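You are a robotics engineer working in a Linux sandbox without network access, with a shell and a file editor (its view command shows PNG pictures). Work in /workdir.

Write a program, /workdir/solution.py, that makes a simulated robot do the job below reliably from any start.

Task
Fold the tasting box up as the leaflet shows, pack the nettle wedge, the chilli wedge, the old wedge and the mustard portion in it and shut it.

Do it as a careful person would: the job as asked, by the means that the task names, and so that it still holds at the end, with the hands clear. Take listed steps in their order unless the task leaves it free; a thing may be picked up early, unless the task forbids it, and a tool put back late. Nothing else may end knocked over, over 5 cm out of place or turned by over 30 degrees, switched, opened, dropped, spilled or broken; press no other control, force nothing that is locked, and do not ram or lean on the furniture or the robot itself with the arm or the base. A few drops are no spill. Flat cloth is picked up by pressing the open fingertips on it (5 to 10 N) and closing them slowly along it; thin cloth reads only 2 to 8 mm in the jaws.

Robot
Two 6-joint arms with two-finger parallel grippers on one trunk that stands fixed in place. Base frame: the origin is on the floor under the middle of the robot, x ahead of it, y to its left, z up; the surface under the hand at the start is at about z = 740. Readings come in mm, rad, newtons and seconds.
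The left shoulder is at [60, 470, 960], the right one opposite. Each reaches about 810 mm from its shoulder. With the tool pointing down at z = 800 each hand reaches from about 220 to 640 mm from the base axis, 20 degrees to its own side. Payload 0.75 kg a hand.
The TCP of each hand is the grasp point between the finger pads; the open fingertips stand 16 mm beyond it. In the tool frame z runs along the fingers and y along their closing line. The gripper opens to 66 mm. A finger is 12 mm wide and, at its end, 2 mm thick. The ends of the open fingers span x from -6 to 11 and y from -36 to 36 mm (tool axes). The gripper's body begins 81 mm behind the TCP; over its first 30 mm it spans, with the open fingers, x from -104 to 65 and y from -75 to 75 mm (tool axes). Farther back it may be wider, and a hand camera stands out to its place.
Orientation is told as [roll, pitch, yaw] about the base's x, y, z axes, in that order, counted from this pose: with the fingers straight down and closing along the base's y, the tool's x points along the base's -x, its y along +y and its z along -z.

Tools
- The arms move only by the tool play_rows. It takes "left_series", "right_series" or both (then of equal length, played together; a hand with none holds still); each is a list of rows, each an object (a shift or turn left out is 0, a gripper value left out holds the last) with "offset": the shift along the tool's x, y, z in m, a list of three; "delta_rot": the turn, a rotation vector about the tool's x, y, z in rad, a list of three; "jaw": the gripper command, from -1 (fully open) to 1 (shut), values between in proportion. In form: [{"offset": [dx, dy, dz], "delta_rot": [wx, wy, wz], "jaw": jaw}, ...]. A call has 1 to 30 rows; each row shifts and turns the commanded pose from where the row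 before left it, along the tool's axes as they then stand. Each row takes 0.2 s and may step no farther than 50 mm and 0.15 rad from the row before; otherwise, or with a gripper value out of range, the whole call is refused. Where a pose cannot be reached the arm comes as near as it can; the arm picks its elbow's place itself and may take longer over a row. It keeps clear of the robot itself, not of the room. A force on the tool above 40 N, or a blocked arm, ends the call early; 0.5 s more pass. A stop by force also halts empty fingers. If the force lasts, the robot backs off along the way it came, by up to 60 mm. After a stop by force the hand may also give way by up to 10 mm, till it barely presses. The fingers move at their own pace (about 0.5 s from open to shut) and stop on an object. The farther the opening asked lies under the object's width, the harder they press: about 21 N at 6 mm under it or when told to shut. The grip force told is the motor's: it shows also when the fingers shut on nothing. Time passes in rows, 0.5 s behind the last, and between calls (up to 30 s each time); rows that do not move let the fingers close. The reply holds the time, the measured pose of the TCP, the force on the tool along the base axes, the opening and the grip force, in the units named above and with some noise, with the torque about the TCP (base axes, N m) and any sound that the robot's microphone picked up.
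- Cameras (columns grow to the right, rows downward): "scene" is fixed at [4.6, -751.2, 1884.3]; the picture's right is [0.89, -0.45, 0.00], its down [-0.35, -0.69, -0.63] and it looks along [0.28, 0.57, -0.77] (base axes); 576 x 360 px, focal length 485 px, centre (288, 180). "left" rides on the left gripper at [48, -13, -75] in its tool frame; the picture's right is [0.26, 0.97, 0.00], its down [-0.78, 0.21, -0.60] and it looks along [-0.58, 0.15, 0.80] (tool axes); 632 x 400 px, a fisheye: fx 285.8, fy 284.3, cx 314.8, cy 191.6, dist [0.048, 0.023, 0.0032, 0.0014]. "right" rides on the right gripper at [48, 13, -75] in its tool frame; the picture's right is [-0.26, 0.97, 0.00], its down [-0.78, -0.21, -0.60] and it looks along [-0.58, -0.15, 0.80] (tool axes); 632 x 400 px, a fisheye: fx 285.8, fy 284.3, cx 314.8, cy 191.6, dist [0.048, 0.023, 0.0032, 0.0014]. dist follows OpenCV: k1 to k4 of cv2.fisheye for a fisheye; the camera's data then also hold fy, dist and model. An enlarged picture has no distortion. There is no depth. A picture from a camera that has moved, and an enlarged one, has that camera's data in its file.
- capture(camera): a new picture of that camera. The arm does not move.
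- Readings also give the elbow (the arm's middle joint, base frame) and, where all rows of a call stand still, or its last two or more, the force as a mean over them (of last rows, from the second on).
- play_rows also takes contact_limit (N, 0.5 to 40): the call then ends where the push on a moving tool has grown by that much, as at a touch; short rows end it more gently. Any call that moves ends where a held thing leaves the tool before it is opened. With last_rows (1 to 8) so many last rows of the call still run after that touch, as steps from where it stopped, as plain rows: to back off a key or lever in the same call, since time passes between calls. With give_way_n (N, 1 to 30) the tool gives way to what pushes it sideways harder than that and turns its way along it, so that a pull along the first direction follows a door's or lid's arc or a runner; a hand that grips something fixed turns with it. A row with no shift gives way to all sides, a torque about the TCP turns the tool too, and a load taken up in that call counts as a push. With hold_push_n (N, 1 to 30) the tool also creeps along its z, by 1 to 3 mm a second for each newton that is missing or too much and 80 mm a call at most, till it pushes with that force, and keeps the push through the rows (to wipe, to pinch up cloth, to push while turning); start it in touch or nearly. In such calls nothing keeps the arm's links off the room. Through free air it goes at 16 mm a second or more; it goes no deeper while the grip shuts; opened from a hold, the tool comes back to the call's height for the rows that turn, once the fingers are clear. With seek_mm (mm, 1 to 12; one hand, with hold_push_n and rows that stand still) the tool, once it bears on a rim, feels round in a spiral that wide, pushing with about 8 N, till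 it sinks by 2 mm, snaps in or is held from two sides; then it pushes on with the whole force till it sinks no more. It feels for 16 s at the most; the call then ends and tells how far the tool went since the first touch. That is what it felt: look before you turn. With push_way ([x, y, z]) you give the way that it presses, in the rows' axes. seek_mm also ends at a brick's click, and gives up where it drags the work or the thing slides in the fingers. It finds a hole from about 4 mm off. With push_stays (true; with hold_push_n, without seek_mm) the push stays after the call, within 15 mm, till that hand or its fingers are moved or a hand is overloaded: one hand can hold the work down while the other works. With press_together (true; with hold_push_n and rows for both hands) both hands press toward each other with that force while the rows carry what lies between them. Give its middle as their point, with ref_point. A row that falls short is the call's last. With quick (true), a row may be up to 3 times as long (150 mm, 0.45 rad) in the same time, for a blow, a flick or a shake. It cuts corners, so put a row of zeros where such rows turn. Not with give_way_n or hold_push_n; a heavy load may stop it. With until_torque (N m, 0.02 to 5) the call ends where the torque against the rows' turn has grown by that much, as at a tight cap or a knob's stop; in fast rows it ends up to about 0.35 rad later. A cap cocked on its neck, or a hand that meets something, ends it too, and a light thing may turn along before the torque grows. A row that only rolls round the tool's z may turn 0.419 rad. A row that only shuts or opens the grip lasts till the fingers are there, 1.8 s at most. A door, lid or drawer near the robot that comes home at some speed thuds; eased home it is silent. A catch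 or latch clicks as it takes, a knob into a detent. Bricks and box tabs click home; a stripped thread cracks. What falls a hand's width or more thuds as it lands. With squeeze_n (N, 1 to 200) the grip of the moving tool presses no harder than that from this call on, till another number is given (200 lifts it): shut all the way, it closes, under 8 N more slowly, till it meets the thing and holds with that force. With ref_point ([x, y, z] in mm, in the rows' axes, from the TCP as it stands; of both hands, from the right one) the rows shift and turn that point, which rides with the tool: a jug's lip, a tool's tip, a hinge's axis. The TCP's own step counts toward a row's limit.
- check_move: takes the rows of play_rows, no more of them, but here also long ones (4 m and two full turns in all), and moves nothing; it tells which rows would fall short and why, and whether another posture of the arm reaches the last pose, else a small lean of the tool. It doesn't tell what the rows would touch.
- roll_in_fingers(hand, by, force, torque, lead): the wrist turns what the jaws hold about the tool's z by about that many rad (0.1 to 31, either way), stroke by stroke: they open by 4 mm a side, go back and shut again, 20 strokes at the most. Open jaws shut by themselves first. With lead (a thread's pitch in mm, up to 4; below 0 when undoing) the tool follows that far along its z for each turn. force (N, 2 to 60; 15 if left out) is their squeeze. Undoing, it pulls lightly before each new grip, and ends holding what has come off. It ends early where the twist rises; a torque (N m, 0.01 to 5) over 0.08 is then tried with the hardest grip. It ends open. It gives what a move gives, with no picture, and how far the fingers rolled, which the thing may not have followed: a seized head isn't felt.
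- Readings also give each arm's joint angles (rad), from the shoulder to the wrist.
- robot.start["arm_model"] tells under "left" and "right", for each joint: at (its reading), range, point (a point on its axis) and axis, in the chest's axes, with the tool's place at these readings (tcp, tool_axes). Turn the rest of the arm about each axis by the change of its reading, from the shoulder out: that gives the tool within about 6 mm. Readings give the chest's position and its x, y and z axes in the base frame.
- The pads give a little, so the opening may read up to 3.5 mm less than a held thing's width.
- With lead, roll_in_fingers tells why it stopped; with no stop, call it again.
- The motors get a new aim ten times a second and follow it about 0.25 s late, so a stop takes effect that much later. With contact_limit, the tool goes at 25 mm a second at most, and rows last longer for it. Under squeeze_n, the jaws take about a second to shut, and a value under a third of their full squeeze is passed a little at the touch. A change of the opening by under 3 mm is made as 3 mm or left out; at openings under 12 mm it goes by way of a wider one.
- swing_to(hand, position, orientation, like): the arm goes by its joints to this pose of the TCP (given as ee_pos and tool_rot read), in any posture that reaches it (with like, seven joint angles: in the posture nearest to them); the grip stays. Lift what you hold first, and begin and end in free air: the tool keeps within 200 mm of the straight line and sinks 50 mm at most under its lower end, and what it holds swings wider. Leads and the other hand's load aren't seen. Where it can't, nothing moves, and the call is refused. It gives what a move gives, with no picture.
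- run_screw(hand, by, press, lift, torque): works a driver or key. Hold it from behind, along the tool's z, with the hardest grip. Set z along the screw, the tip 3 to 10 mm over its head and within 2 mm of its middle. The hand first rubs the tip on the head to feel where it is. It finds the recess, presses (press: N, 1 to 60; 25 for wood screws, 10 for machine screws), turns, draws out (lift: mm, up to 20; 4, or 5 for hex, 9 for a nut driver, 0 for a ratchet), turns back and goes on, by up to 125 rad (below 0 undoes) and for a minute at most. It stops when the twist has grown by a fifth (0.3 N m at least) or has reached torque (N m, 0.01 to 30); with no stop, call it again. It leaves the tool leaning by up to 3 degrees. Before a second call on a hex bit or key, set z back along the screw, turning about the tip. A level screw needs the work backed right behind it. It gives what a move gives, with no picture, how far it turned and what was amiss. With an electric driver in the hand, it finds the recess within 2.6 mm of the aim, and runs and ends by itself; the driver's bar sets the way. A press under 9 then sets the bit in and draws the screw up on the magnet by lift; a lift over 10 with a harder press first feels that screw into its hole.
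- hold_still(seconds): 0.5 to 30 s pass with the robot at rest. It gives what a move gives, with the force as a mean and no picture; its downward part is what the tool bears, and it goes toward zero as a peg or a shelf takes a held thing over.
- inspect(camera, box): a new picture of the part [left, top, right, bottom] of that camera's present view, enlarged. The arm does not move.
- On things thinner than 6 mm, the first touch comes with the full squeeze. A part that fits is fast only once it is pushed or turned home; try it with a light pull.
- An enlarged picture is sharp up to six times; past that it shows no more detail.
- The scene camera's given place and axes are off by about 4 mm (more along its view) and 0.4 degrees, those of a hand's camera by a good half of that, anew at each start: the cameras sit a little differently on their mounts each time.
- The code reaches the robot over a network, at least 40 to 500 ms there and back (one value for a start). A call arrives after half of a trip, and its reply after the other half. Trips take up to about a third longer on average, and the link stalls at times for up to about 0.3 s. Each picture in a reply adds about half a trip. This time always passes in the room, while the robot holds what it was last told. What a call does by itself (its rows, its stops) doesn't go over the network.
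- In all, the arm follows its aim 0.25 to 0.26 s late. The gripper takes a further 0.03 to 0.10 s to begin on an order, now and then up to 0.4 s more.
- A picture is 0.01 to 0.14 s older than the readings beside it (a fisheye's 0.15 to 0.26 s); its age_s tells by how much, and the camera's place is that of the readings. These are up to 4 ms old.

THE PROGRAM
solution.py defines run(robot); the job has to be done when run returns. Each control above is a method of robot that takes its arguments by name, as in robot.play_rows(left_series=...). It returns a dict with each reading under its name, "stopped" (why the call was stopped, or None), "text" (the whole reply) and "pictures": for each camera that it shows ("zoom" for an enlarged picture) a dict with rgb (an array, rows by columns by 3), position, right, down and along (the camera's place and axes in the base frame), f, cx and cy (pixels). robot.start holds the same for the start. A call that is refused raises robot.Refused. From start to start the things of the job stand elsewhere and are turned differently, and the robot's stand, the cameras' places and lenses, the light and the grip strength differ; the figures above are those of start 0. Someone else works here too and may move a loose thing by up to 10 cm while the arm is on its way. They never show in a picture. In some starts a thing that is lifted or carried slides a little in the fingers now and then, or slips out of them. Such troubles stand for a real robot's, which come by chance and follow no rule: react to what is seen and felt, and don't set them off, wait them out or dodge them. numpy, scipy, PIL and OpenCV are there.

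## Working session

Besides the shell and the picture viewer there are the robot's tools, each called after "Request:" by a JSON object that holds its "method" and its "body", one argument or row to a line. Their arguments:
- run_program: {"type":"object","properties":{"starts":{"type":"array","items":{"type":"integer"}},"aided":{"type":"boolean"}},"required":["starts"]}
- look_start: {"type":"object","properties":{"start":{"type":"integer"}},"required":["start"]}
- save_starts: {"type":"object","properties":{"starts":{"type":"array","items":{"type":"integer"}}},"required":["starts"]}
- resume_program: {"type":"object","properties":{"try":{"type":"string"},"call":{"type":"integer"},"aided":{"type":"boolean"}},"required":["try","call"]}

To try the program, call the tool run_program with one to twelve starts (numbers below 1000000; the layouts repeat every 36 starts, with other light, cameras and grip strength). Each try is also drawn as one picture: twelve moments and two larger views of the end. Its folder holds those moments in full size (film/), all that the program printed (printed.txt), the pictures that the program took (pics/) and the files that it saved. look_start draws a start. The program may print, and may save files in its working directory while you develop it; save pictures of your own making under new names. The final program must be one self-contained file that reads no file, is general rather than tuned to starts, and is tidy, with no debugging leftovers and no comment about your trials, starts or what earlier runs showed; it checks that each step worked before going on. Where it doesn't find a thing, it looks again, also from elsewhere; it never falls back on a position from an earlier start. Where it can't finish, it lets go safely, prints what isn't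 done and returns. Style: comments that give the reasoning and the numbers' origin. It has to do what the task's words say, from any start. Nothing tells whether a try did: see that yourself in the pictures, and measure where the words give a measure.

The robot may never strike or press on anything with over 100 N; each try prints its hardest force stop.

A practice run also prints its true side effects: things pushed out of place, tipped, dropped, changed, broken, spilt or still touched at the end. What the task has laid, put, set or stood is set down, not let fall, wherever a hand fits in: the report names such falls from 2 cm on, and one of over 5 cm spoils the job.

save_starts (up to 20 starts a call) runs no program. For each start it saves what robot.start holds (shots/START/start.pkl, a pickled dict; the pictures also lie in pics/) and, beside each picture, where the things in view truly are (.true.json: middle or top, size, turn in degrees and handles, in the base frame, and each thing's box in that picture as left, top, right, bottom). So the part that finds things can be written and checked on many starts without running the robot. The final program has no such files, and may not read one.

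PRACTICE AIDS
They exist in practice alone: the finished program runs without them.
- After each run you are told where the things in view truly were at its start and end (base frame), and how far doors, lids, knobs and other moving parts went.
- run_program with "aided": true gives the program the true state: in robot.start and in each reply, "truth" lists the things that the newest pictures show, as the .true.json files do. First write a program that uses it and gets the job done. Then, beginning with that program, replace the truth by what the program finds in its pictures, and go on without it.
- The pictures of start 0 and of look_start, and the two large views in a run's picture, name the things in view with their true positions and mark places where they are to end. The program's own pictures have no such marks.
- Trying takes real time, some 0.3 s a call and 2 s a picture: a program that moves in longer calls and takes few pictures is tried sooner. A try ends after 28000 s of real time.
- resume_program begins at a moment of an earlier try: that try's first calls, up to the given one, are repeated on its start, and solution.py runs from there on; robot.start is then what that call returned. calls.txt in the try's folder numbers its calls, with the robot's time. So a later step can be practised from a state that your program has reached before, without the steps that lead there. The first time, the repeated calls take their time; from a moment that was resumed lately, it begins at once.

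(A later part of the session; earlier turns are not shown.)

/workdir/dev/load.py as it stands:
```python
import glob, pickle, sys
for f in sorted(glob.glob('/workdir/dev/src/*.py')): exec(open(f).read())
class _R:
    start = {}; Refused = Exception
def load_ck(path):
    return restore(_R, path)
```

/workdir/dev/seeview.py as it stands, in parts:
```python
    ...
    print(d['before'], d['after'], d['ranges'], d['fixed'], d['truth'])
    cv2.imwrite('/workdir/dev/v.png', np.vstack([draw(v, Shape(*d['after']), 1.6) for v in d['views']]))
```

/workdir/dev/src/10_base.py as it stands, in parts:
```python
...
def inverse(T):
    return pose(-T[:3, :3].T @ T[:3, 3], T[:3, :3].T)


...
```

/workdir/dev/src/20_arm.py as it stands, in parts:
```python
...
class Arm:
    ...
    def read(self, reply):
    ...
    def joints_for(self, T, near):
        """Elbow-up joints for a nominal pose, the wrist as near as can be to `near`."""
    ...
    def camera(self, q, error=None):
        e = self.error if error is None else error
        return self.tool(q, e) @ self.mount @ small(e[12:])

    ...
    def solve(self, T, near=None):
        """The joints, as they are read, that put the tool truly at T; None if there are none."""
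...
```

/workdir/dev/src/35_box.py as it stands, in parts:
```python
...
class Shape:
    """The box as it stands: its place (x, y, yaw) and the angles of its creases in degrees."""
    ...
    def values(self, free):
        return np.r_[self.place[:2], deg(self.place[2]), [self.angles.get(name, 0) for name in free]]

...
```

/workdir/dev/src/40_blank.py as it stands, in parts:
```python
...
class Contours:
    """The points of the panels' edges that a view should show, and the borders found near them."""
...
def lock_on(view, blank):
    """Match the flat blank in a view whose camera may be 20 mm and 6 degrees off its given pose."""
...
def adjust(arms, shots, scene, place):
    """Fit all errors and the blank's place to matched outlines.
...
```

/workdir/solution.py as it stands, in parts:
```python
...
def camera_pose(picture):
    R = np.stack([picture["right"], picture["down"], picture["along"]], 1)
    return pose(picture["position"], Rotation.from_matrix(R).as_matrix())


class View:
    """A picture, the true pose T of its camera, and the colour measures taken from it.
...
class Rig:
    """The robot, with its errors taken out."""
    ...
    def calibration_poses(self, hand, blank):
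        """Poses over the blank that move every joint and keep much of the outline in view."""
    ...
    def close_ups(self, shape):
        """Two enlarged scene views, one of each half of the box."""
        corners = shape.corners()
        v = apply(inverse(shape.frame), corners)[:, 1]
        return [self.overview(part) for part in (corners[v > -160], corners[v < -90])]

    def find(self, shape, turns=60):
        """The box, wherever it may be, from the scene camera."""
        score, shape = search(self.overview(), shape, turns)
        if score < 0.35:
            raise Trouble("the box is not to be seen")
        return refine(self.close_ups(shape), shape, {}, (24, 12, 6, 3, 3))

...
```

View /workdir/runs/097_start84/film.png

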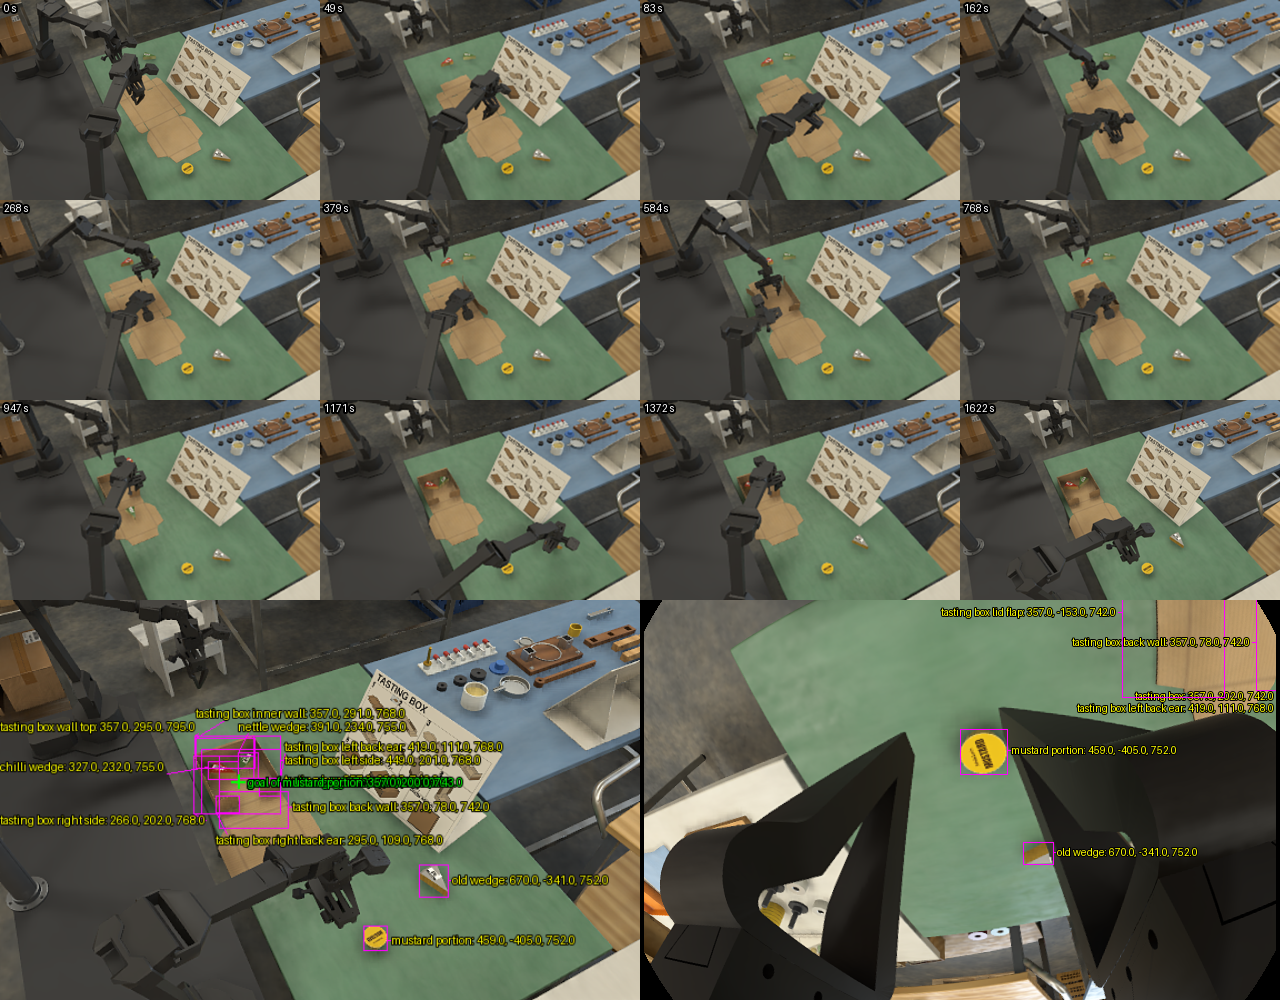

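View /workdir/runs/097_start85/film.png

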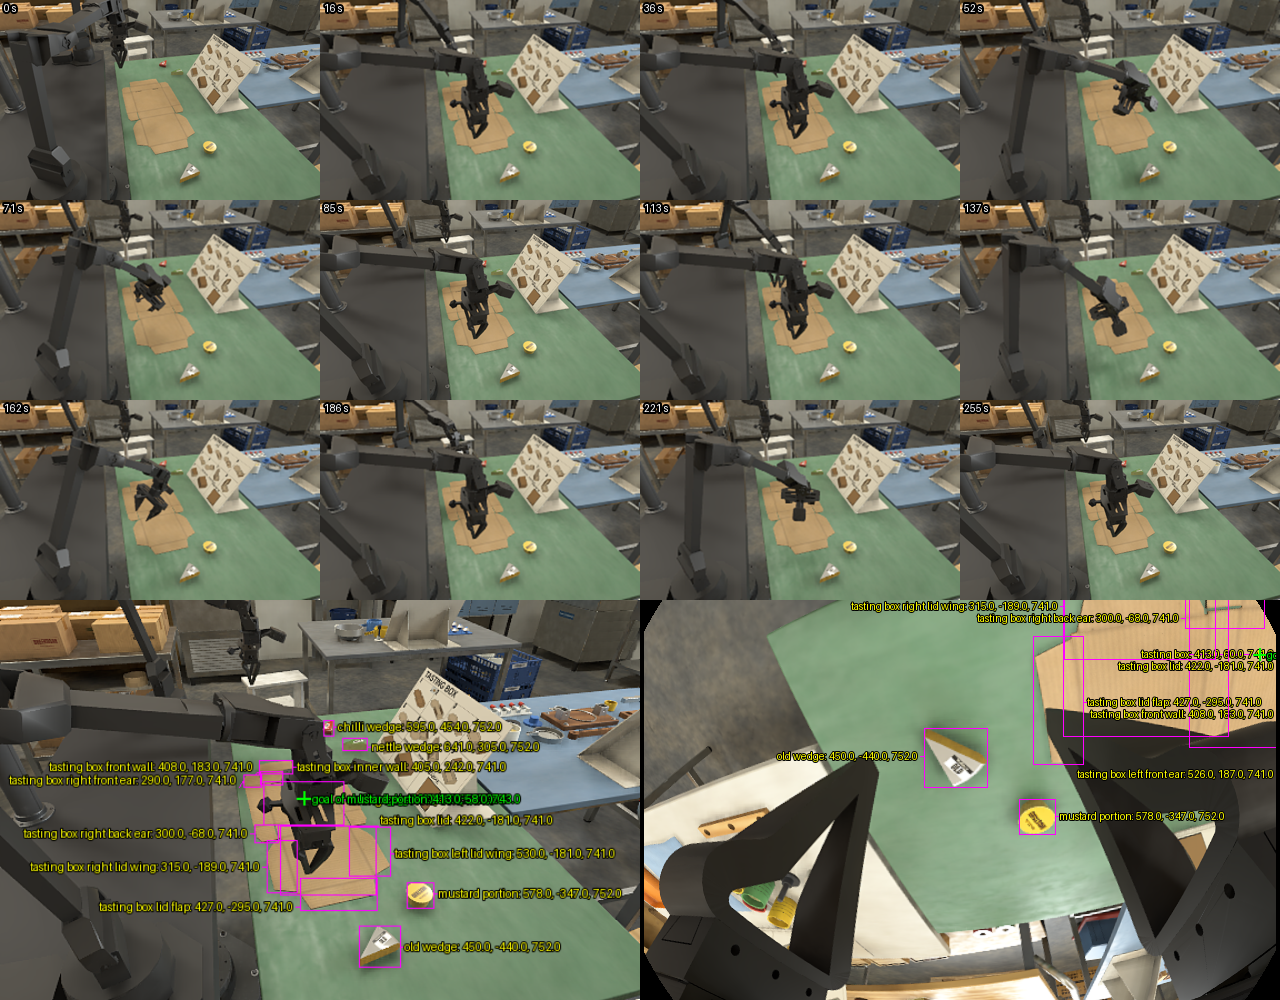

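```bash
cd /workdir; tail -150 runs/097_start84/calls.txt | cut -c1-200 | head -90; cat dev/cal77.py; ls runs/097_start85/pics | head -20
```

```text
702 1356.3 s swing_to
703 1357.2 s swing_to
704 1359.9 s play_rows
705 1365.8 s play_rows
706 1367.0 s hold_still
707 1367.1 s capture
708 1367.4 s capture
709 1371.5 s play_rows
710 1375.0 s play_rows
711 1376.2 s hold_still
712 1376.4 s capture
713 1380.4 s play_rows
714 1381.5 s play_rows
715 1382.6 s play_rows
716 1383.7 s play_rows
717 1384.8 s play_rows
718 1385.8 s play_rows
719 1387.0 s hold_still
720 1387.2 s capture
721 1388.5 s play_rows
722 1389.6 s play_rows
723 1390.7 s play_rows
724 1392.0 s play_rows
725 1397.0 s play_rows
726 1398.5 s play_rows
727 1399.4 s swing_to
728 1400.3 s swing_to
729 1403.0 s play_rows
730 1408.9 s play_rows
731 1410.0 s hold_still
732 1410.2 s capture
733 1410.5 s capture
734 1414.5 s play_rows
735 1418.0 s play_rows
736 1419.2 s hold_still
737 1419.3 s capture
738 1423.3 s play_rows
739 1424.5 s play_rows
740 1425.5 s play_rows
741 1426.6 s play_rows
742 1427.8 s hold_still
743 1427.9 s capture
744 1429.2 s play_rows
745 1430.3 s play_rows
746 1431.6 s play_rows
747 1436.3 s play_rows
748 1438.5 s play_rows
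749 1439.4 s swing_to
750 1440.3 s swing_to
751 1443.1 s play_rows
752 1449.2 s play_rows
753 1450.3 s hold_still
754 1450.5 s capture
755 1450.8 s capture
756 1454.8 s play_rows
757 1458.2 s play_rows
758 1459.4 s hold_still
759 1459.6 s capture
760 1463.7 s play_rows
761 1464.8 s play_rows
762 1465.9 s play_rows
763 1467.0 s play_rows
764 1468.1 s play_rows
765 1469.1 s play_rows
766 1470.3 s hold_still
767 1470.5 s capture
768 1471.8 s play_rows
769 1473.2 s play_rows
770 1478.3 s play_rows
771 1479.8 s play_rows
772 1480.7 s swing_to
773 1481.6 s swing_to
774 1484.3 s play_rows
775 1490.4 s play_rows
776 1491.5 s hold_still
777 1491.7 s capture
778 1492.0 s capture
779 1496.0 s play_rows
780 1499.4 s play_rows
781 1500.6 s hold_still
782 1500.8 s capture
783 1504.9 s play_rows
784 1506.1 s play_rows
785 1507.2 s play_rows
786 1508.3 s play_rows
787 1509.4 s play_rows
788 1510.5 s play_rows
789 1511.6 s hold_still
790 1511.8 s capture
791 1513.1 s play_rows
exec(open('/workdir/dev/load.py').read())
import json
from PIL import Image
def pic(f):
    p = json.load(open(f[:-3] + 'json')); p['rgb'] = np.array(Image.open(f).convert('RGB')); return p
for D in sys.argv[1:]:
    S = D.split('start')[1]
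    files = sorted(glob.glob(f'/workdir/runs/{D}/pics/*.png'), key=lambda f: int(f.split('/')[-1].split('_')[0]))[3:]
    st_ = pickle.load(open(f'/workdir/shots/{S}/start.pkl', 'rb'))
    class Rb:
        start = st_; Refused = Exception; i = 0
        def nxt(s):
            s.i += 1; return pic(files[s.i - 1])
        def capture(s, camera): return {'pictures': {camera: s.nxt()}}
        def inspect(s, **k): return {'pictures': {'zoom': s.nxt()}}
    rb = Rb(); rig = Rig(rb)
    blank = rig.find(Shape((400, 0, 0)))
    shots = [(None, None, lock_on(v, blank)) for v in rig.close_ups(blank)]
    for hand, arm in rig.arms.items():
        for T in rig.calibration_poses(hand, blank.frame):
            p = rb.nxt(); q = arm.joints_for(camera_pose(p) @ inverse(arm.mount), arm.solve(T))
            v = View(p, arm.camera(q), arm.mount); shots.append((hand, q, lock_on(v, blank)))
    lost = [i for i, s in enumerate(shots) if s[2] is None]
    shots = [s for s in shots if s[2] is not None]
    misfit, rig.scene, place = adjust(rig.arms, shots, camera_pose(rig.scene_picture), blank.place)
    b2 = rig.find(Shape(place))
    print(D, 'sup', blank.support, b2.support, 'lost', lost, 'worst', np.round(max(misfit), 2), 'diff', np.round((b2.place - place) * (1, 1, 300), 2), 'first', np.round((blank.place - place) * (1, 1, 300)), flush=True)
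000_left.json
000_left.png
000_right.json
000_right.png
000_scene.json
000_scene.png
003_scene.json
003_scene.png
004_zoom.json
004_zoom.png
005_zoom.json
005_zoom.png
006_zoom.json
006_zoom.png
007_zoom.json
007_zoom.png
011_left.json
011_left.png
014_left.json
014_left.png
```

```bash
cd /workdir; cat dev/src/40_blank*; cat dev/src/50_robot*
```

```text
# ---------------------------------------------------------------------------------------------
# Fitting the box to pictures, and calibrating the arms and cameras on the flat blank
# ---------------------------------------------------------------------------------------------

def first_hit(moves, eye, points):
    """How far the rays from the eye through the points go before they meet card; else inf."""
    rays = unit(points - eye)
    nearest = np.full(len(rays), np.inf)
    for name, move in moves.items():
        panel, start, way = PANELS[name], apply(inverse(move), eye), rays @ move[:3, :3]
        reach = (CARD / 2 - start[2]) / (way[:, 2] + 1e-9)
        inside = ((start + way * reach[:, None]) @ panel.outward.T < panel.bounds + 0.1).all(1)
        nearest = np.where(inside & (reach > 0), np.minimum(nearest, reach), nearest)
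    return nearest


class Contours:
    """The points of the panels' edges that a view should show, and the borders found near them."""

    def __init__(self, view, shape, names=PANELS):
        self.view, moves, eye = view, shape.moves(), view.T[:3, 3]
        parts = []
        for name in names:
            panel, R = PANELS[name], moves[name][:3, :3]
            middle, out = apply(moves[name], panel.rim), panel.rim_out @ R.T
            along = np.cross(R[:, 2], out)
            across = unit(np.cross(middle - eye, along))
            across *= np.sign((across * out).sum(1))[:, None]
            # Of the card's two faces, the one that lies farther out in the picture makes the contour.
            local = panel.rim + np.sign(across @ R[:, 2])[:, None] * UP * CARD / 2
            parts.append((np.full(len(local), name), local, apply(moves[name], local), along, across,
                          (across * out).sum(1) < 0.12))
        owner, local, X, along, across, edge_on = (np.concatenate(part) for part in zip(*parts))
        depth = np.linalg.norm(X - eye, axis=1)
        behind = np.minimum(*(first_hit(moves, eye, X + d * across) for d in (1, 5))) - depth
        shows = (first_hit(moves, eye, X - 2.5 * across) > depth - 10) & (behind > 18)
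        shows &= ~(edge_on & np.isfinite(behind))
        self.owner, self.local, self.on_card = owner[shows], local[shows], np.isfinite(behind[shows])
        X, along, across = X[shows], along[shows], across[shows]
        self.px, self.unhidden = view.project(X), view.unhidden(X)
        self.tangent = view.project(X + along) - self.px
        self.normal = unit(self.tangent[:, ::-1] * (-1, 1))
        self.normal *= np.sign((self.normal * (view.project(X + across) - self.px)).sum(1))[:, None]

    def borders(self, steps):
        """How sharp a border there is at each step (half pixels) outward from each point.

        Against the table the card shows by its colour; against other card an upright panel
        shows by its shade. Means along the edge smooth out the flutes, 8 mm apart.
        """
        view = self.view
        px = (self.px[:, None, None] + self.normal[:, None, None] * steps[:, None, None]
              + self.tangent[:, None, None] * vec(-2.7, 0, 2.7)[:, None])
        card, green, light = (np.nan_to_num(view.sample(image, px).mean(2))
                              for image in (view.card, view.green, view.light))
        inner, outer = np.s_[:, :-12], np.s_[:, 12:]
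        # Grey beyond the card is the floor past the table's edge, unless it is the robot.
        against_table = (card[:, 4:-8] - card[:, 8:-4]) * (
            (green[outer] > 0.65) | (self.unhidden[:, None] & (card[outer] < 0.4) & (light[outer] > 0)))
        against_card = (light[:, 8:-4] - light[:, 4:-8]) * 2 * (card[outer] > 0.65) * (
            light[outer] - light[inner] > 0.1)
        return np.where(self.on_card[:, None], against_card, against_table) * (card[inner] > 0.65)

    def match(self, reach):
        """Move the pixels onto the borders within so many pixels; drop the points without one."""
        steps = np.arange(-reach - 3, reach + 3.01, 0.5)
        sharp = self.borders(steps)
        rows, best = np.arange(len(sharp)), sharp.argmax(1)
        found = (sharp[rows, best] > 0.15) & (best > 0) & (best < sharp.shape[1] - 1)
        best = np.clip(best, 1, sharp.shape[1] - 2)
        a, b, c = (sharp[rows, best + k] for k in (-1, 0, 1))
        shift = steps[best + 6] + 0.5 * np.clip(0.5 * (a - c) / (a - 2 * b + c - 1e-9), -1, 1)
        self.px = self.px + self.normal * shift[:, None]
        for key in ("owner", "local", "on_card", "px", "normal"):
            setattr(self, key, getattr(self, key)[found])
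        self.names, self.index = np.unique(self.owner, return_inverse=True)
        return self

    def misfit(self, moves, T=None):
        """How far (pixels) the model's points lie from the borders found."""
        M = np.reshape([moves[name] for name in self.names], (-1, 4, 4))[self.index]
        X = np.einsum("nij,nj->ni", M[:, :3, :3], self.local) + M[:, :3, 3]
        # A border of shade may lie on either side of the cut edge, so it counts for less.
        return ((self.view.project(X, T) - self.px) * self.normal).sum(1) / (1 + 1.5 * self.on_card)


def robust_fit(residuals, x, prior, spread, scale, rounds=4):
    """Gauss-Newton with Cauchy weights of the given scale, and a prior on every parameter."""
    x = np.array(x, float)
    for _ in range(rounds):
        r = residuals(x)
        J = np.stack([(residuals(x + d) - r) / 1e-3 for d in np.eye(len(x)) * 1e-3], 1)
        w = 1 / (1 + (r / scale) ** 2) / scale ** 2
        H = J.T @ (J * w[:, None]) + np.diag(1 / spread ** 2)
        x -= np.linalg.solve(H, J.T @ (w * r) + (x - prior) / spread ** 2)
    return x


def search(view, shape, turns):
    """Rough place of the box in a wide view: card inside its outline and table around it."""
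    x, y, card = view.on_table(view.card)
    evidence = ((card > 0.65) * 1.0 - (view.on_table(view.green)[2] > 0.65)).astype(np.float32)
    ray = shape.frame[:3, 3] - view.T[:3, 3]
    best = (-np.inf, None)
    for yaw in shape.place[2] + rad(np.arange(-turns, turns + 1, 2)):
        mask = np.zeros((221, 221), np.uint8)
        for name, move in Shape((0, 0, yaw), shape.angles).moves().items():
            corners = apply(move, PANELS[name].corners)
            shadow = corners - np.outer((corners[:, 2] - TABLE) / ray[2], ray)
            cv2.fillPoly(mask, [np.round(shadow[:, 1::-1] / 4 + 110).astype(np.int32)], 1)
        kernel = (2.0 * mask - cv2.dilate(mask, np.ones((13, 13), np.uint8))).astype(np.float32)
        score = cv2.filter2D(evidence, -1, kernel, borderType=cv2.BORDER_CONSTANT) / mask.sum()
        at = np.unravel_index(score.argmax(), score.shape)
        if score[at] > best[0]:
            best = (score[at], Shape((x[at], y[at], yaw), shape.angles))
    return best


def evidence(view, shape, names):
    """How much speaks for some panels being where the shape has them: the card that they alone
    account for (in patches of 16 pixels), less the background that they would hide, and the points of
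    their edges that lie on a border of shade."""
    moves, eye = shape.moves(), view.T[:3, 3]
    others = {name: move for name, move in moves.items() if name not in names}
    total = 0.0
    for name in names:
        X = apply(moves[name], PANELS[name].face)
        X = X[np.isinf(first_hit(others, eye, X))]
        px = view.project(X)
        area = np.abs(np.linalg.det(np.stack([view.project(X + 3 * moves[name][:3, k]) - px for k in (0, 1)], 1)))
        card = view.sample(view.card, px)
        bare = (view.sample(view.green, px) > 0.65) | (view.unhidden(X) & (card < 0.4))
        total += area / 16 @ ((card > 0.65) * 1.0 - bare)
    contours = Contours(view, shape, names)
    sharp = contours.borders(np.arange(-4.5, 4.6, 0.5)).max(1, initial=0)[contours.on_card]
    return total + (np.clip(sharp / 0.3, 0, 1) - 0.2).sum()


def with_children(name):
    return [name] + [child for other, panel in PANELS.items() if panel.parent == name
                     for child in with_children(other)]


def refine(views, shape, spreads, reaches, names=PANELS):
    """Fit the place and the angles in `spreads`, which tells how far off each may be."""
    free = list(spreads)
    x = prior = shape.values(free)
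    for reach in reaches:
        seen = [Contours(view, shape.with_values(free, x), names).match(reach) for view in views]

        def residuals(x):
            moves = shape.with_values(free, x).moves()
            return np.concatenate([contours.misfit(moves) for contours in seen])

        x = robust_fit(residuals, x, prior, vec(20, 20, 5, *spreads.values()), max(0.5, reach / 6), rounds=3)
    shape = shape.with_values(free, x)
    shape.support = int((np.abs(residuals(x)) < 1).sum())
    return shape


def fit_shape(views, shape, ranges, fixed=()):
    """Fit the box to views. `ranges` gives the lowest and highest angle of the creases just worked."""
    unknown = {child for name in ranges for child in with_children(name)}
    loose = [name for name in {**shape.angles, **ranges} if name not in fixed]
    shape = refine(views, shape, {name: 2.0 for name in loose if name not in unknown}, (24, 12, 6, 3),
                   [name for name in PANELS if name not in unknown])
    # A second round, because an ear is only found once its side is, and helps to find the side.
    for _ in range(1 + (len(ranges) > 1)):
        for name, (low, high) in ranges.items():
            def score(angle):
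                trial = Shape(shape.place, {**shape.angles, name: angle})
                return sum(evidence(view, trial, with_children(name)) for view in views)

            shape.angles[name] = max(np.arange(low, high + 1, 3.0), key=score)
    return refine(views, shape, dict.fromkeys(loose, 4.0), (5, 3, 3))


def lock_on(view, blank):
    """Match the flat blank in a view whose camera may be 20 mm and 6 degrees off its given pose."""
    given, centre = view.T, apply(view.T, (0, 0, 90))     # the errors turn about the fingertips
    x, moves = np.zeros(6), blank.moves()
    for reach in (45, 30, 16, 8, 4, 3):
        view.T = small(x, centre) @ given
        contours = Contours(view, blank).match(reach)
        view.T = given
        if len(contours.px) < 30:
            return None

        def residuals(x):
            return contours.misfit(moves, small(x, centre) @ given)

        x = robust_fit(residuals, x, np.zeros(6), vec(4, 4, 4, 1.5, 1.5, 1.5), max(0.5, reach / 6))
    return contours if np.median(np.abs(residuals(x))) < 0.5 else None


# Spreads of the errors, from the task sheet: joint offsets (degrees), then the arm's foot, the
# hand camera and the scene camera (mm and degrees).
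ARM_SPREAD = vec(1, 1, 1, 3, 3, 3, 6, 6, 6, 0.5, 0.5, 0.5, 2.5, 2.5, 5, 0.3, 0.3, 0.3)
SCENE_SPREAD = vec(4, 4, 8, 0.4, 0.4, 0.4)


def adjust(arms, shots, scene, place):
    """Fit all errors and the blank's place to matched outlines.

    `shots` are (hand or None for the scene camera, joints, matched contours). Gives the median
    misfit of each shot in pixels, the scene camera's pose and the blank's place.
    """
    def unpack(x):
        errors = {"left": x[:18], "right": x[18:36]}
        cameras = [arms[h].camera(q, errors[h]) if h else scene @ small(x[36:42])
                   for h, q, _ in shots]
        return errors, cameras, dict.fromkeys(PANELS, flat(x[42], x[43], rad(x[44])))

    def misfits(x):
        _, cameras, moves = unpack(x)
        return [contours.misfit(moves, T) for T, (_, _, contours) in zip(cameras, shots)]

    prior = np.r_[np.zeros(42), place[:2], deg(place[2])]
    # Neighbouring outline points share their errors, so the priors get the weight of ten.
    spread = np.r_[ARM_SPREAD, ARM_SPREAD, SCENE_SPREAD, 50, 50, 10] / 3
    x = prior.copy()
    for scale in (20, 5, 1.5, 0.6, 0.5):
        x = robust_fit(lambda x: np.concatenate(misfits(x)), x, prior, spread, scale, rounds=2)
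    for hand, error in unpack(x)[0].items():
        arms[hand].error = error
    return ([np.median(np.abs(r)) for r in misfits(x)], scene @ small(x[36:42]),
            vec(x[42], x[43], rad(x[44])))


# ---------------------------------------------------------------------------------------------
# Moving and looking
# ---------------------------------------------------------------------------------------------

def hand_axes(lean=(0, 0), roll=0.0):
    """The tool's axes, with its body leaning toward x and y by so many degrees. At a roll of 0
    the jaws close along y and the bulky camera mount sticks out toward x; at 90, toward y."""
    return turn(rad([-lean[1], lean[0], 0])) @ about_z(rad(roll)) @ TOOL_DOWN


def tip_at(point, R, tip=TIP):
    """The tool's pose that puts a point of the fingers at a point."""
    return pose(np.asarray(point, float) - R @ tip, R)


def raised(T, height):
    return pose(UP * height) @ T


def backed(T, distance):
    """The pose T, drawn back along the fingers."""
    return T @ pose(-UP * distance)


class Rig:
    """The robot, with its errors taken out."""

    def __init__(self, robot):
        self.robot = robot
        self.arms = {hand: Arm(hand, robot.start) for hand in HANDS}
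        self.scene_picture = robot.start["pictures"]["scene"]
        self.scene = camera_pose(self.scene_picture)
        self.time, self.clicks = 0.0, 0
        self.adrift = set()         # the hands whose command is only roughly known

    def note(self, reply):
        for arm in self.arms.values():
            arm.read(reply)
        self.time = reply["time_s"]
        self.clicks += sum(line.count("click") for line in reply["text"].splitlines() if line.startswith("heard"))
        return reply

    def swing(self, hand, q):
        """Go to the joints q through free air. Afterwards the robot's own command is known exactly."""
        arm = self.arms[hand]
        goal = arm.idle(q)
        angles = Rotation.from_matrix(goal[:3, :3] @ TOOL_DOWN).as_euler("xyz")
        like = np.insert(q * arm.signs, 2, 0.0)
        self.note(self.robot.swing_to(hand=hand, position=goal[:3, 3].tolist(),
                                      orientation=angles.tolist(), like=like.tolist()))
        arm.restart(goal, q)
        self.adrift.discard(hand)

    def anchor(self, hand):
        """A stop leaves a hand's command somewhere near its measured pose, so it is set anew.
        The robot refuses that while the hands are close together."""
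        arm = self.arms[hand]
        try:
            self.swing(hand, arm.q)
        except self.robot.Refused:
            arm.restart(arm.idle(arm.q), arm.q)
            self.adrift.add(hand)

    def play(self, tracks, carrying=False, **options):
        """Play one track of (joints, jaw, push) for each hand named; a shorter one waits at its end."""
        stops = 0
        while True:
            count = max(len(track) for track in tracks.values())
            tracks = {hand: track + track[-1:] * (count - len(track)) for hand, track in tracks.items()}
            series = {hand + "_series": [self.arms[hand].row(*step) for step in track[:30]]
                      for hand, track in tracks.items()}
            reply = self.note(self.robot.play_rows(**series, **options))
            why = reply["stopped"] or "".join(str(reply[key]) for key in reply if "out of reach" in key)
            if not why and count <= 30:
                return reply
            if not why:
                tracks = {hand: track[30:] for hand, track in tracks.items()}
                continue
            held = {hand: [(arm.aim, None, arm.push)] for hand, arm in self.arms.items()}
            for hand, arm in self.arms.items():
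                arm.jaw = None
                self.anchor(hand)
            # Card that gives way between the jaws is taken for a thing that has dropped out.
            stops += 1
            if carrying or "left the tool" not in why or stops > 8:
                raise Stopped(why)
            row = int(re.search(r"row (\d+)", why).group(1)) - 1
            rest = {**held, **{hand: track[row:] for hand, track in tracks.items()}}
            tracks = {hand: [(self.arms[hand].q, None, track[0][2] * share) for share in (0.35, 0.7)] + track
                      for hand, track in rest.items()}

    def track(self, hand, goals, step=30.0, jaw=None):
        """Joints along straight lines through the goals, `step` mm of the fingertips to a row.

        A goal is a pose, or a pose with the jaws' opening and the force to push with there.
        """
        arm = self.arms[hand]
        q, shift = arm.aim, pose(TIP)
        last, pushed, track = arm.tool(q) @ shift, arm.push, []
        for goal in goals:
            goal, opening, push = goal if isinstance(goal, tuple) else (goal, jaw, np.zeros(3))
            goal = goal @ shift
            distance, angle = gap(last, goal)
            count = int(np.ceil(max(distance / step, angle / 0.11, np.linalg.norm(push - pushed) / 4, 1)))
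            for s in np.arange(1, count + 1) / count:
                before, q = q, arm.solve(between(last, goal, s) @ inverse(shift), q)
                if q is None:
                    raise Trouble(f"the {hand} hand cannot reach {np.round(goal[:3, 3])}")
                # With the wrist nearly straight, a short step can be a long way for its joints.
                parts = int(np.abs(q - before).max() / 0.2) + 1
                track += [(before + (q - before) * (i + 1) / parts, opening, pushed + s * (push - pushed))
                          for i in range(parts)]
            last, pushed = goal, push
        return track

    def joint_track(self, hand, poses, jaw=None):
        """Joints moving evenly through the poses: for free air, where it never meets a limit."""
        arm = self.arms[hand]
        last, track = arm.aim, []
        for goal in poses:
            q = arm.solve(goal)
            if q is None:
                raise Trouble(f"the {hand} hand cannot reach {np.round(goal[:3, 3])}")
            way = [arm.nominal(last + (q - last) * s) for s in np.linspace(0, 1, 13)]
            distance, angle = 12 * np.max([gap(a, b) for a, b in zip(way, way[1:])], 0)
            count = max(1, int(np.ceil(max(distance / 35, angle / 0.11, np.abs(q - last).max() / 0.15))))
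            track += [(last + (q - last) * (i + 1) / count, jaw, NONE) for i in range(count)]
            last = q
        return track

    def travel(self, hand, *poses, jaw=None):
        return self.play({hand: self.joint_track(hand, poses, jaw)})

    def go(self, hand, *poses, step=30.0, jaw=None, **options):
        return self.play({hand: self.track(hand, poses, step, jaw)}, **options)

    def go_both(self, left, right, step=30.0):
        return self.play({"left": self.track("left", left, step), "right": self.track("right", right, step)})

    def settle(self, hand, within=1.0, tries=4):
        """In free air, close in on the pose last aimed at, and learn the sag from what is left."""
        arm = self.arms[hand]
        for _ in range(tries):
            if np.linalg.norm(arm.tip() - apply(arm.tool(arm.aim), TIP)) < within:
                break
            miss = arm.aim - arm.q
            # A joint that has to go on the way it came only needs a little more command; one that
            # has to go back has to cross its whole band of friction.
            arm.way = np.where(np.abs(miss) > rad(0.1), np.sign(miss), arm.way)
            arm.bias = np.clip(arm.bias + 0.5 * miss, -rad(1), rad(1))
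            self.play({hand: [(arm.aim, None, NONE)] * 2})

    def back_off(self):
        """Open both hands a little, and draw them back along their fingers."""
        for hand, arm in self.arms.items():
            T, wide = arm.tool(), min(arm.width + 20, 66)
            self.play({hand: [(arm.q, wide, NONE)] * 4}, squeeze_n=200)
            for way_out in (backed(T, 70), backed(T, 35), raised(T, 50)):
                if arm.solve(way_out) is not None:
                    self.travel(hand, way_out)
                    break

    def look(self, *hands):
        """Views from the hands' cameras, once the arms are at rest."""
        for hand in sorted(self.adrift):
            self.anchor(hand)
        self.note(self.robot.hold_still(seconds=0.5))
        return [View(self.robot.capture(camera=arm.name)["pictures"][arm.name], arm.camera(arm.q), arm.mount)
                for arm in map(self.arms.get, hands)]

    def overview(self, points=None):
        """A view from the scene camera, enlarged to the points if there are any."""
        if points is None:
            return View(self.robot.capture(camera="scene")["pictures"]["scene"], self.scene)
        px = View(self.scene_picture, self.scene).project(np.asarray(points))
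        size = self.scene_picture["rgb"].shape[1::-1]
        low = np.clip(px.min(0) - 9, 0, np.subtract(size, 40))
        high = np.clip(px.max(0) + 9, low + 40, size)
        reply = self.robot.inspect(camera="scene", box=[int(v) for v in (*low, *high)])
        return View(reply["pictures"]["zoom"], self.scene)

    def rest_pose(self, hand):
        """High up on the hand's own side, out of the scene camera's way."""
        return tip_at((330, 400 * self.arms[hand].side, 960), TOOL_DOWN)

    def rest(self):
        self.play({hand: self.joint_track(hand, [self.rest_pose(hand)]) for hand in HANDS})

    def make_way(self, hand):
        """Take the other hand out of the middle."""
        other = OTHER[hand]
        if abs(self.arms[other].tip()[1]) < 300:
            self.travel(other, self.rest_pose(other))

    def calibration_poses(self, hand, blank):
        """Poses over the blank that move every joint and keep much of the outline in view."""
        arm = self.arms[hand]
        middle = apply(blank, (0, 40 if hand == "left" else -190, 0))
        poses = []
        # Tips' shift out from the robot and toward the hand's side, height, tilt toward the
        # other side, tilt away from the robot, and roll of the hand (degrees).
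        for out, aside, height, across, away, roll in (
                (-70, 30, 190, 0, -15, 0), (-20, 60, 150, 35, -15, 30), (-60, 40, 110, 45, 0, 80),
                (10, 20, 130, 35, 10, 110), (-30, 20, 170, 10, 10, 60), (-90, -60, 120, 20, -20, 20),
                (-60, -40, 90, 35, -10, -35), (-20, -20, 140, 30, 10, -90), (-90, 50, 100, 5, -25, -30)):
            point = middle + (out, aside * arm.side, height)
            point[0] = np.clip(point[0], 310, 470)
            R = turn(rad([-across * arm.side, -away, 0])) @ about_z(rad(roll) * arm.side) @ TOOL_DOWN
            for _ in range(12):
                q = arm.solve(tip_at(point, R))
                if q is not None and q[2] > 0.6:
                    poses.append(tip_at(point, R))
                    break
                point += 15 * unit((arm.shoulder - point) * (1, 1, 0))
        return poses

    def close_ups(self, shape):
        """Two enlarged scene views, one of each half of the box."""
        corners = shape.corners()
        v = apply(inverse(shape.frame), corners)[:, 1]
        return [self.overview(part) for part in (corners[v > -160], corners[v < -90])]

    def find(self, shape, turns=60):
        """The box, wherever it may be, from the scene camera."""
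        score, shape = search(self.overview(), shape, turns)
        if score < 0.35:
            raise Trouble("the box is not to be seen")
        return refine(self.close_ups(shape), shape, {}, (24, 12, 6, 3, 3))

    def calibrate(self):
        """Learn the arms' and cameras' errors from views of the flat blank; gives its place."""
        for hand in HANDS:
            self.swing(hand, self.arms[hand].solve(self.rest_pose(hand)))
        given = camera_pose(self.scene_picture)
        for _ in range(3):
            self.scene = given
            for arm in self.arms.values():
                arm.error = np.zeros(18)
            blank = self.find(Shape((400, 0, 0)))
            shots = [(None, None, lock_on(view, blank)) for view in self.close_ups(blank)]
            for hand, arm in self.arms.items():
                for T in self.calibration_poses(hand, blank.frame):
                    self.travel(hand, T)
                    view, = self.look(hand)
                    shots.append((hand, arm.q, lock_on(view, blank)))
                self.travel(hand, self.rest_pose(hand))
            shots = [shot for shot in shots if shot[2] is not None]
            if not shots:
                continue
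            misfit, _, place = adjust(self.arms, shots, given, blank.place)
            shots = [shot for shot, m in zip(shots, misfit) if m < 0.8]
            if any(sum(shot[0] == hand for shot in shots) < 5 for hand in HANDS):
                continue
            _, self.scene, place = adjust(self.arms, shots, given, place)
            log('cal', len(shots), np.round(np.array(misfit) * 100), [np.round(a.error, 1) for a in self.arms.values()])
            # The views only belong together if nobody has moved the blank meanwhile.
            if np.abs((self.find(Shape(place)).place - place) * (1, 1, 300)).max() < 2:
                return Shape(place)
        raise Trouble("the arms could not be calibrated on the blank")
```

Request:
{"method": "save_starts", "body": {
  "starts": [84,85]
}}

```text
shots/84: start.pkl, pics/000_scene.true.json, pics/000_right.true.json, pics/000_left.true.json
shots/85: start.pkl, pics/000_scene.true.json, pics/000_right.true.json, pics/000_left.true.json
```

```bash
cd /workdir; cat dev/load.py; cat > dev/cal85.py <<'E'
exec(open('/workdir/dev/load.py').read())
import json
from PIL import Image
def pic(f):
    p = json.load(open(f[:-3] + 'json')); p['rgb'] = np.array(Image.open(f).convert('RGB')); return p
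for D in sys.argv[1:]:
    S = D.split('start')[1]
    files = sorted(glob.glob(f'/workdir/runs/{D}/pics/*.png'), key=lambda f: int(f.split('/')[-1].split('_')[0]))[3:]
    st_ = pickle.load(open(f'/workdir/shots/{S}/start.pkl', 'rb'))
    class Rb:
        start = st_; Refused = Exception; i = 0
        def nxt(s):
            s.i += 1; return pic(files[s.i - 1])
        def capture(s, camera): return {'pictures': {camera: s.nxt()}}
        def inspect(s, **k): return {'pictures': {'zoom': s.nxt()}}
    rb = Rb(); rig = Rig(rb)
    blank = rig.find(Shape((400, 0, 0)))
    print(blank.place * (1, 1, 57.3), blank.support)
    shots = [(None, None, lock_on(v, blank)) for v in rig.close_ups(blank)]
    ims = []
    for hand, arm in rig.arms.items():
        for T in rig.calibration_poses(hand, blank.frame):
            p = rb.nxt(); q = arm.joints_for(camera_pose(p) @ inverse(arm.mount), arm.solve(T))
            v = View(p, arm.camera(q), arm.mount); c = lock_on(v, blank); shots.append((hand, q, c))
            im = p['rgb'].copy()
            for px in Contours(v, blank).px: 
                if np.isfinite(px).all(): cv2.circle(im, tuple(int(a) for a in px), 1, (255, 0, 0), -1)
            if c is not None:
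                for px in c.px: cv2.circle(im, tuple(int(a) for a in px), 1, (0, 0, 255), -1)
            cv2.putText(im, f'{hand} {c and len(c.px)}', (10, 30), 0, 1, (255, 255, 0), 2)
            ims.append(cv2.resize(im, (474, 300), interpolation=cv2.INTER_AREA))
    while len(ims) % 4: ims.append(ims[0] * 0)
    Image.fromarray(np.vstack([np.hstack(ims[i:i + 4]) for i in range(0, len(ims), 4)])).save('/workdir/dev/v.png')
    lost = [i for i, s in enumerate(shots) if s[2] is None]
    shots = [s for s in shots if s[2] is not None]
    misfit, rig.scene, place = adjust(rig.arms, shots, camera_pose(rig.scene_picture), blank.place)
    print(D, 'lost', lost, [(s[0], round(float(m), 2)) for s, m in zip(shots, misfit)], place, [np.round(a.error, 1) for a in rig.arms.values()])
E
python3 dev/cal85.py 097_start85; ls runs/097_start85/pics | grep png | tr '\n' ' '
```

```text
import glob, pickle, sys
for f in sorted(glob.glob('/workdir/dev/src/*.py')): exec(open(f).read())
class _R:
    start = {}; Refused = Exception
def load_ck(path):
    return restore(_R, path)
[408.2  60.2   2.2] 285
097_start85 lost [2, 3, 4, 5, 6, 10] [(None, 0.18), (None, 0.15), ('left', 0.19), ('left', 0.15), ('left', 0.14), ('right', 0.16), ('right', 0.14), ('right', 0.23), ('right', 0.14), ('right', 0.17), ('right', 0.17), ('right', 0.11), ('right', 0.16), ('right', 0.14)] [412.9  57.5   0. ] [array([-0.3, -0. ,  0.5,  0.9, -1.5, -3.1, -1.4, -3.2,  2.1,  0.2, -0.1, -0.1, -2.4,  0.6, -1.4, -0. ,  0.2,  0.1]), array([ 0.7,  0. , -0.2, -3.1,  1.8,  0.3,  3.3,  2.8, -3.9, -0.2, -0.1,  0.2,  0.1,  0.8, -1.4,  0. , -0.1, -0.1])]
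000_left.png 000_right.png 000_scene.png 003_scene.png 004_zoom.png 005_zoom.png 006_zoom.png 007_zoom.png 011_left.png 014_left.png 018_left.png 021_left.png 025_left.png 029_left.png 032_left.png 036_left.png 040_left.png 045_right.png 048_right.png 052_right.png 056_right.png 060_right.png 063_right.png 067_right.png 071_right.png 074_right.png 077_scene.png 078_zoom.png 079_zoom.png 080_zoom.png 081_zoom.png 085_left.png 088_left.png 092_left.png 095_left.png 099_left.png 102_left.png 106_left.png 109_left.png 113_left.png 118_right.png 121_right.png 125_right.png 128_right.png 132_right.png 135_right.png 139_right.png 142_right.png 146_right.png 148_scene.png 149_zoom.png 150_zoom.png 151_zoom.png 152_zoom.png 155_left.png 159_left.png 162_left.png 165_left.png 169_left.png 172_left.png 175_left.png 179_left.png 182_left.png 187_right.png 190_right.png 193_right.png 197_right.png 200_right.png 203_right.png 207_right.png 210_right.png 213_right.png 
```

View /workdir/dev/v.png

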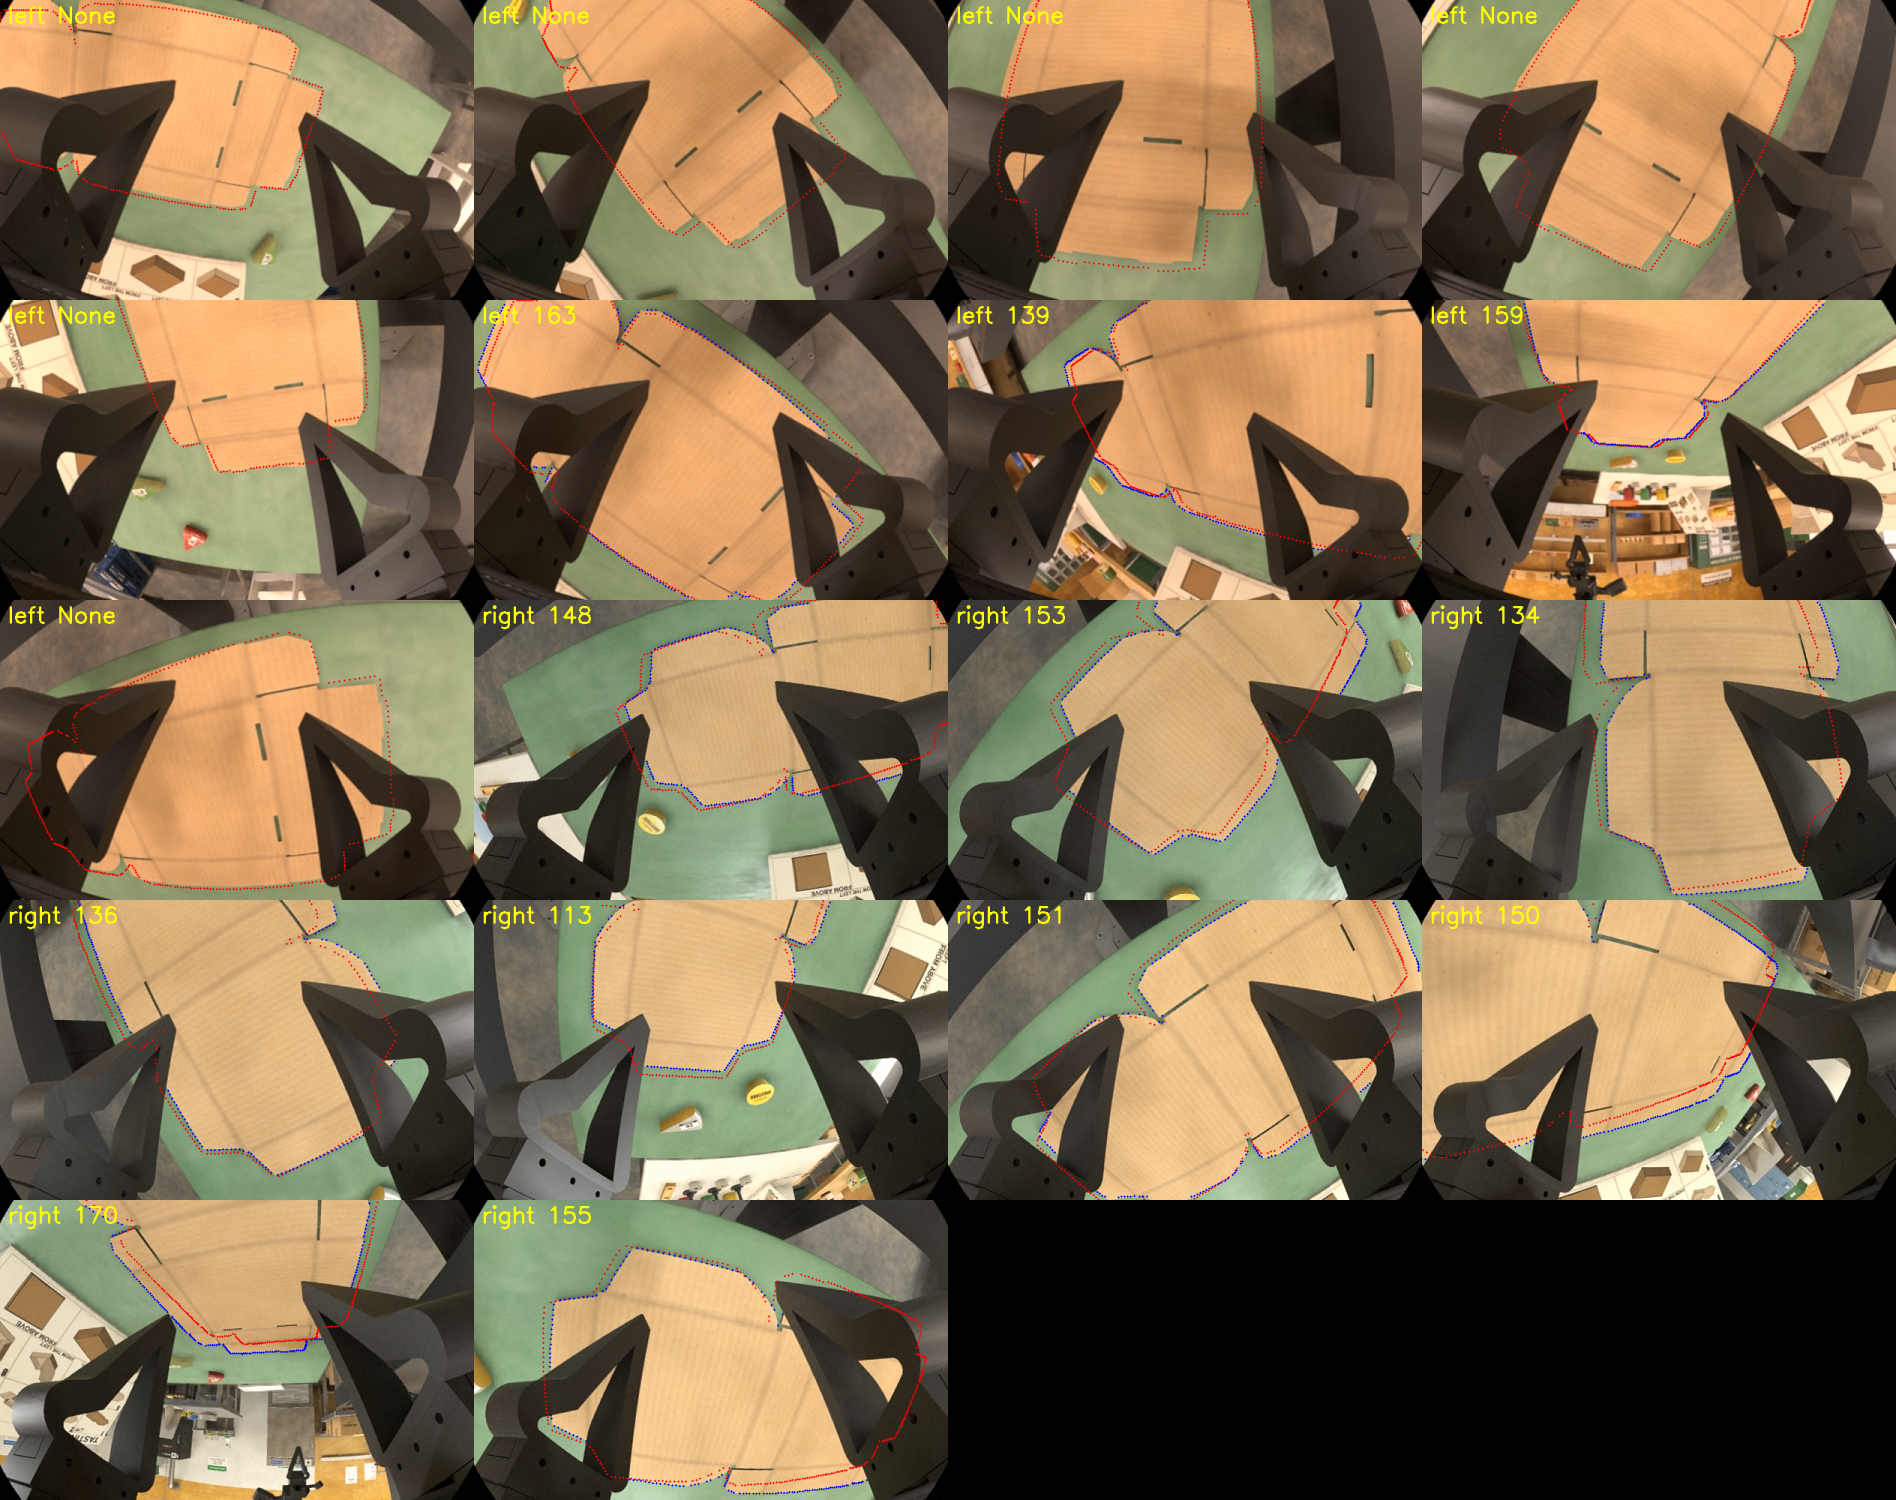

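```bash
cd /workdir; cat dev/src/30_vision*
```

```text
# ---------------------------------------------------------------------------------------------
# Pictures
# ---------------------------------------------------------------------------------------------

# Colours are told by log(red / green) and log(blue / green), which shade hardly changes. Each
# picture is balanced so that the table has its usual colour, the mean over many lights.
TABLE_HUE, CARD_HUE = vec(-0.27, -0.20), vec(0.13, -0.28)


def camera_pose(picture):
    R = np.stack([picture["right"], picture["down"], picture["along"]], 1)
    return pose(picture["position"], Rotation.from_matrix(R).as_matrix())


class View:
    """A picture, the true pose T of its camera, and the colour measures taken from it.

    `mount` is the camera's pose on its tool, if it rides on one.
    """

    def __init__(self, picture, T, mount=None):
        self.lens = {k: picture[k] for k in ("f", "fy", "cx", "cy", "dist") if k in picture}
        self.T, self.mount = T, mount
        self.rgb = cv2.GaussianBlur(picture["rgb"].astype(np.float32), (0, 0), 0.7)
        logs = np.log(self.rgb + 4)
        self.light = logs.mean(2)
        self.hue = logs[..., ::2] - logs[..., 1:2]
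        # Where the table has to be, it is the greenest thing of any size.
        hues = np.stack([self.on_table(self.hue[..., k], (300, 600), 560)[2].ravel() for k in (0, 1)], 1)
        lights = self.on_table(self.light, (300, 600), 560)[2].ravel()
        hues, lights = hues[lights > np.log(60)], lights[lights > np.log(60)]
        self.table_light = np.log(120)
        if len(hues) > 50:
            table = hues[:, 0] < np.percentile(hues[:, 0], 5) + 0.1
            cast = np.median(hues[table], 0) - TABLE_HUE
            if cast[0] < 0.22:
                self.hue, self.table_light = self.hue - cast, np.median(lights[table])
        # Red against blue, scaled to 0 on the table and 1 on card; the grey robot reads 0.15.
        self.card = (self.hue - TABLE_HUE) @ (1, -1) / ((CARD_HUE - TABLE_HUE) @ (1, -1))
        # Green against red: 1 on the table, 0 on card and 0.3 on grey.
        self.green = (CARD_HUE[0] - self.hue[..., 0]) / (CARD_HUE[0] - TABLE_HUE[0])

    def project(self, X, T=None):
        T = self.T if T is None else T
        Y = (X - T[:3, 3]) @ T[:3, :3]
        lens = self.lens
        if lens.get("dist") is not None:
            r = np.hypot(Y[..., 0], Y[..., 1]) + 1e-9
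            t = np.arctan2(r, Y[..., 2])
            s = t * np.polyval(np.r_[lens["dist"][::-1], 1], t * t) / r
        else:
            s = 1 / np.maximum(Y[..., 2], 1.0)
        return np.stack([lens["f"] * Y[..., 0] * s + lens["cx"],
                         lens.get("fy", lens["f"]) * Y[..., 1] * s + lens["cy"]], -1)

    def sample(self, image, px):
        """The image's values at pixels; nan outside it."""
        return map_coordinates(image, [px[..., 1] - 0.5, px[..., 0] - 0.5], order=1, cval=np.nan)

    def unhidden(self, X):
        """Which points are sure not to be hidden by the robot: those above or between the open
        fingers, whose lower edges run from x = -8 at the tips back at a slope of 0.36."""
        if self.mount is None:
            return np.zeros(len(X), bool)
        eye, rays = self.mount[:3, 3], (X - self.T[:3, 3]) @ self.T[:3, :3] @ self.mount[:3, :3].T
        edge = vec(1, 0, -0.36)
        reach = (vec(-8, 0, 16) - eye) @ edge / np.minimum(rays @ edge, -1e-6)
        return (rays[:, 0] > -0.36 * rays[:, 2]) | (np.abs(eye[1] + reach * rays[:, 1]) < 29)

    def on_table(self, image, depth=(100, 900), width=760, cell=4.0):
        """An image laid onto the table's plane: the cells' x and y, and the values."""
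        x, y = np.meshgrid(np.arange(*depth, cell), np.arange(-width, width, cell), indexing="ij")
        return x, y, self.sample(image, self.project(np.stack([x, y, np.full_like(x, TABLE)], -1)))
```

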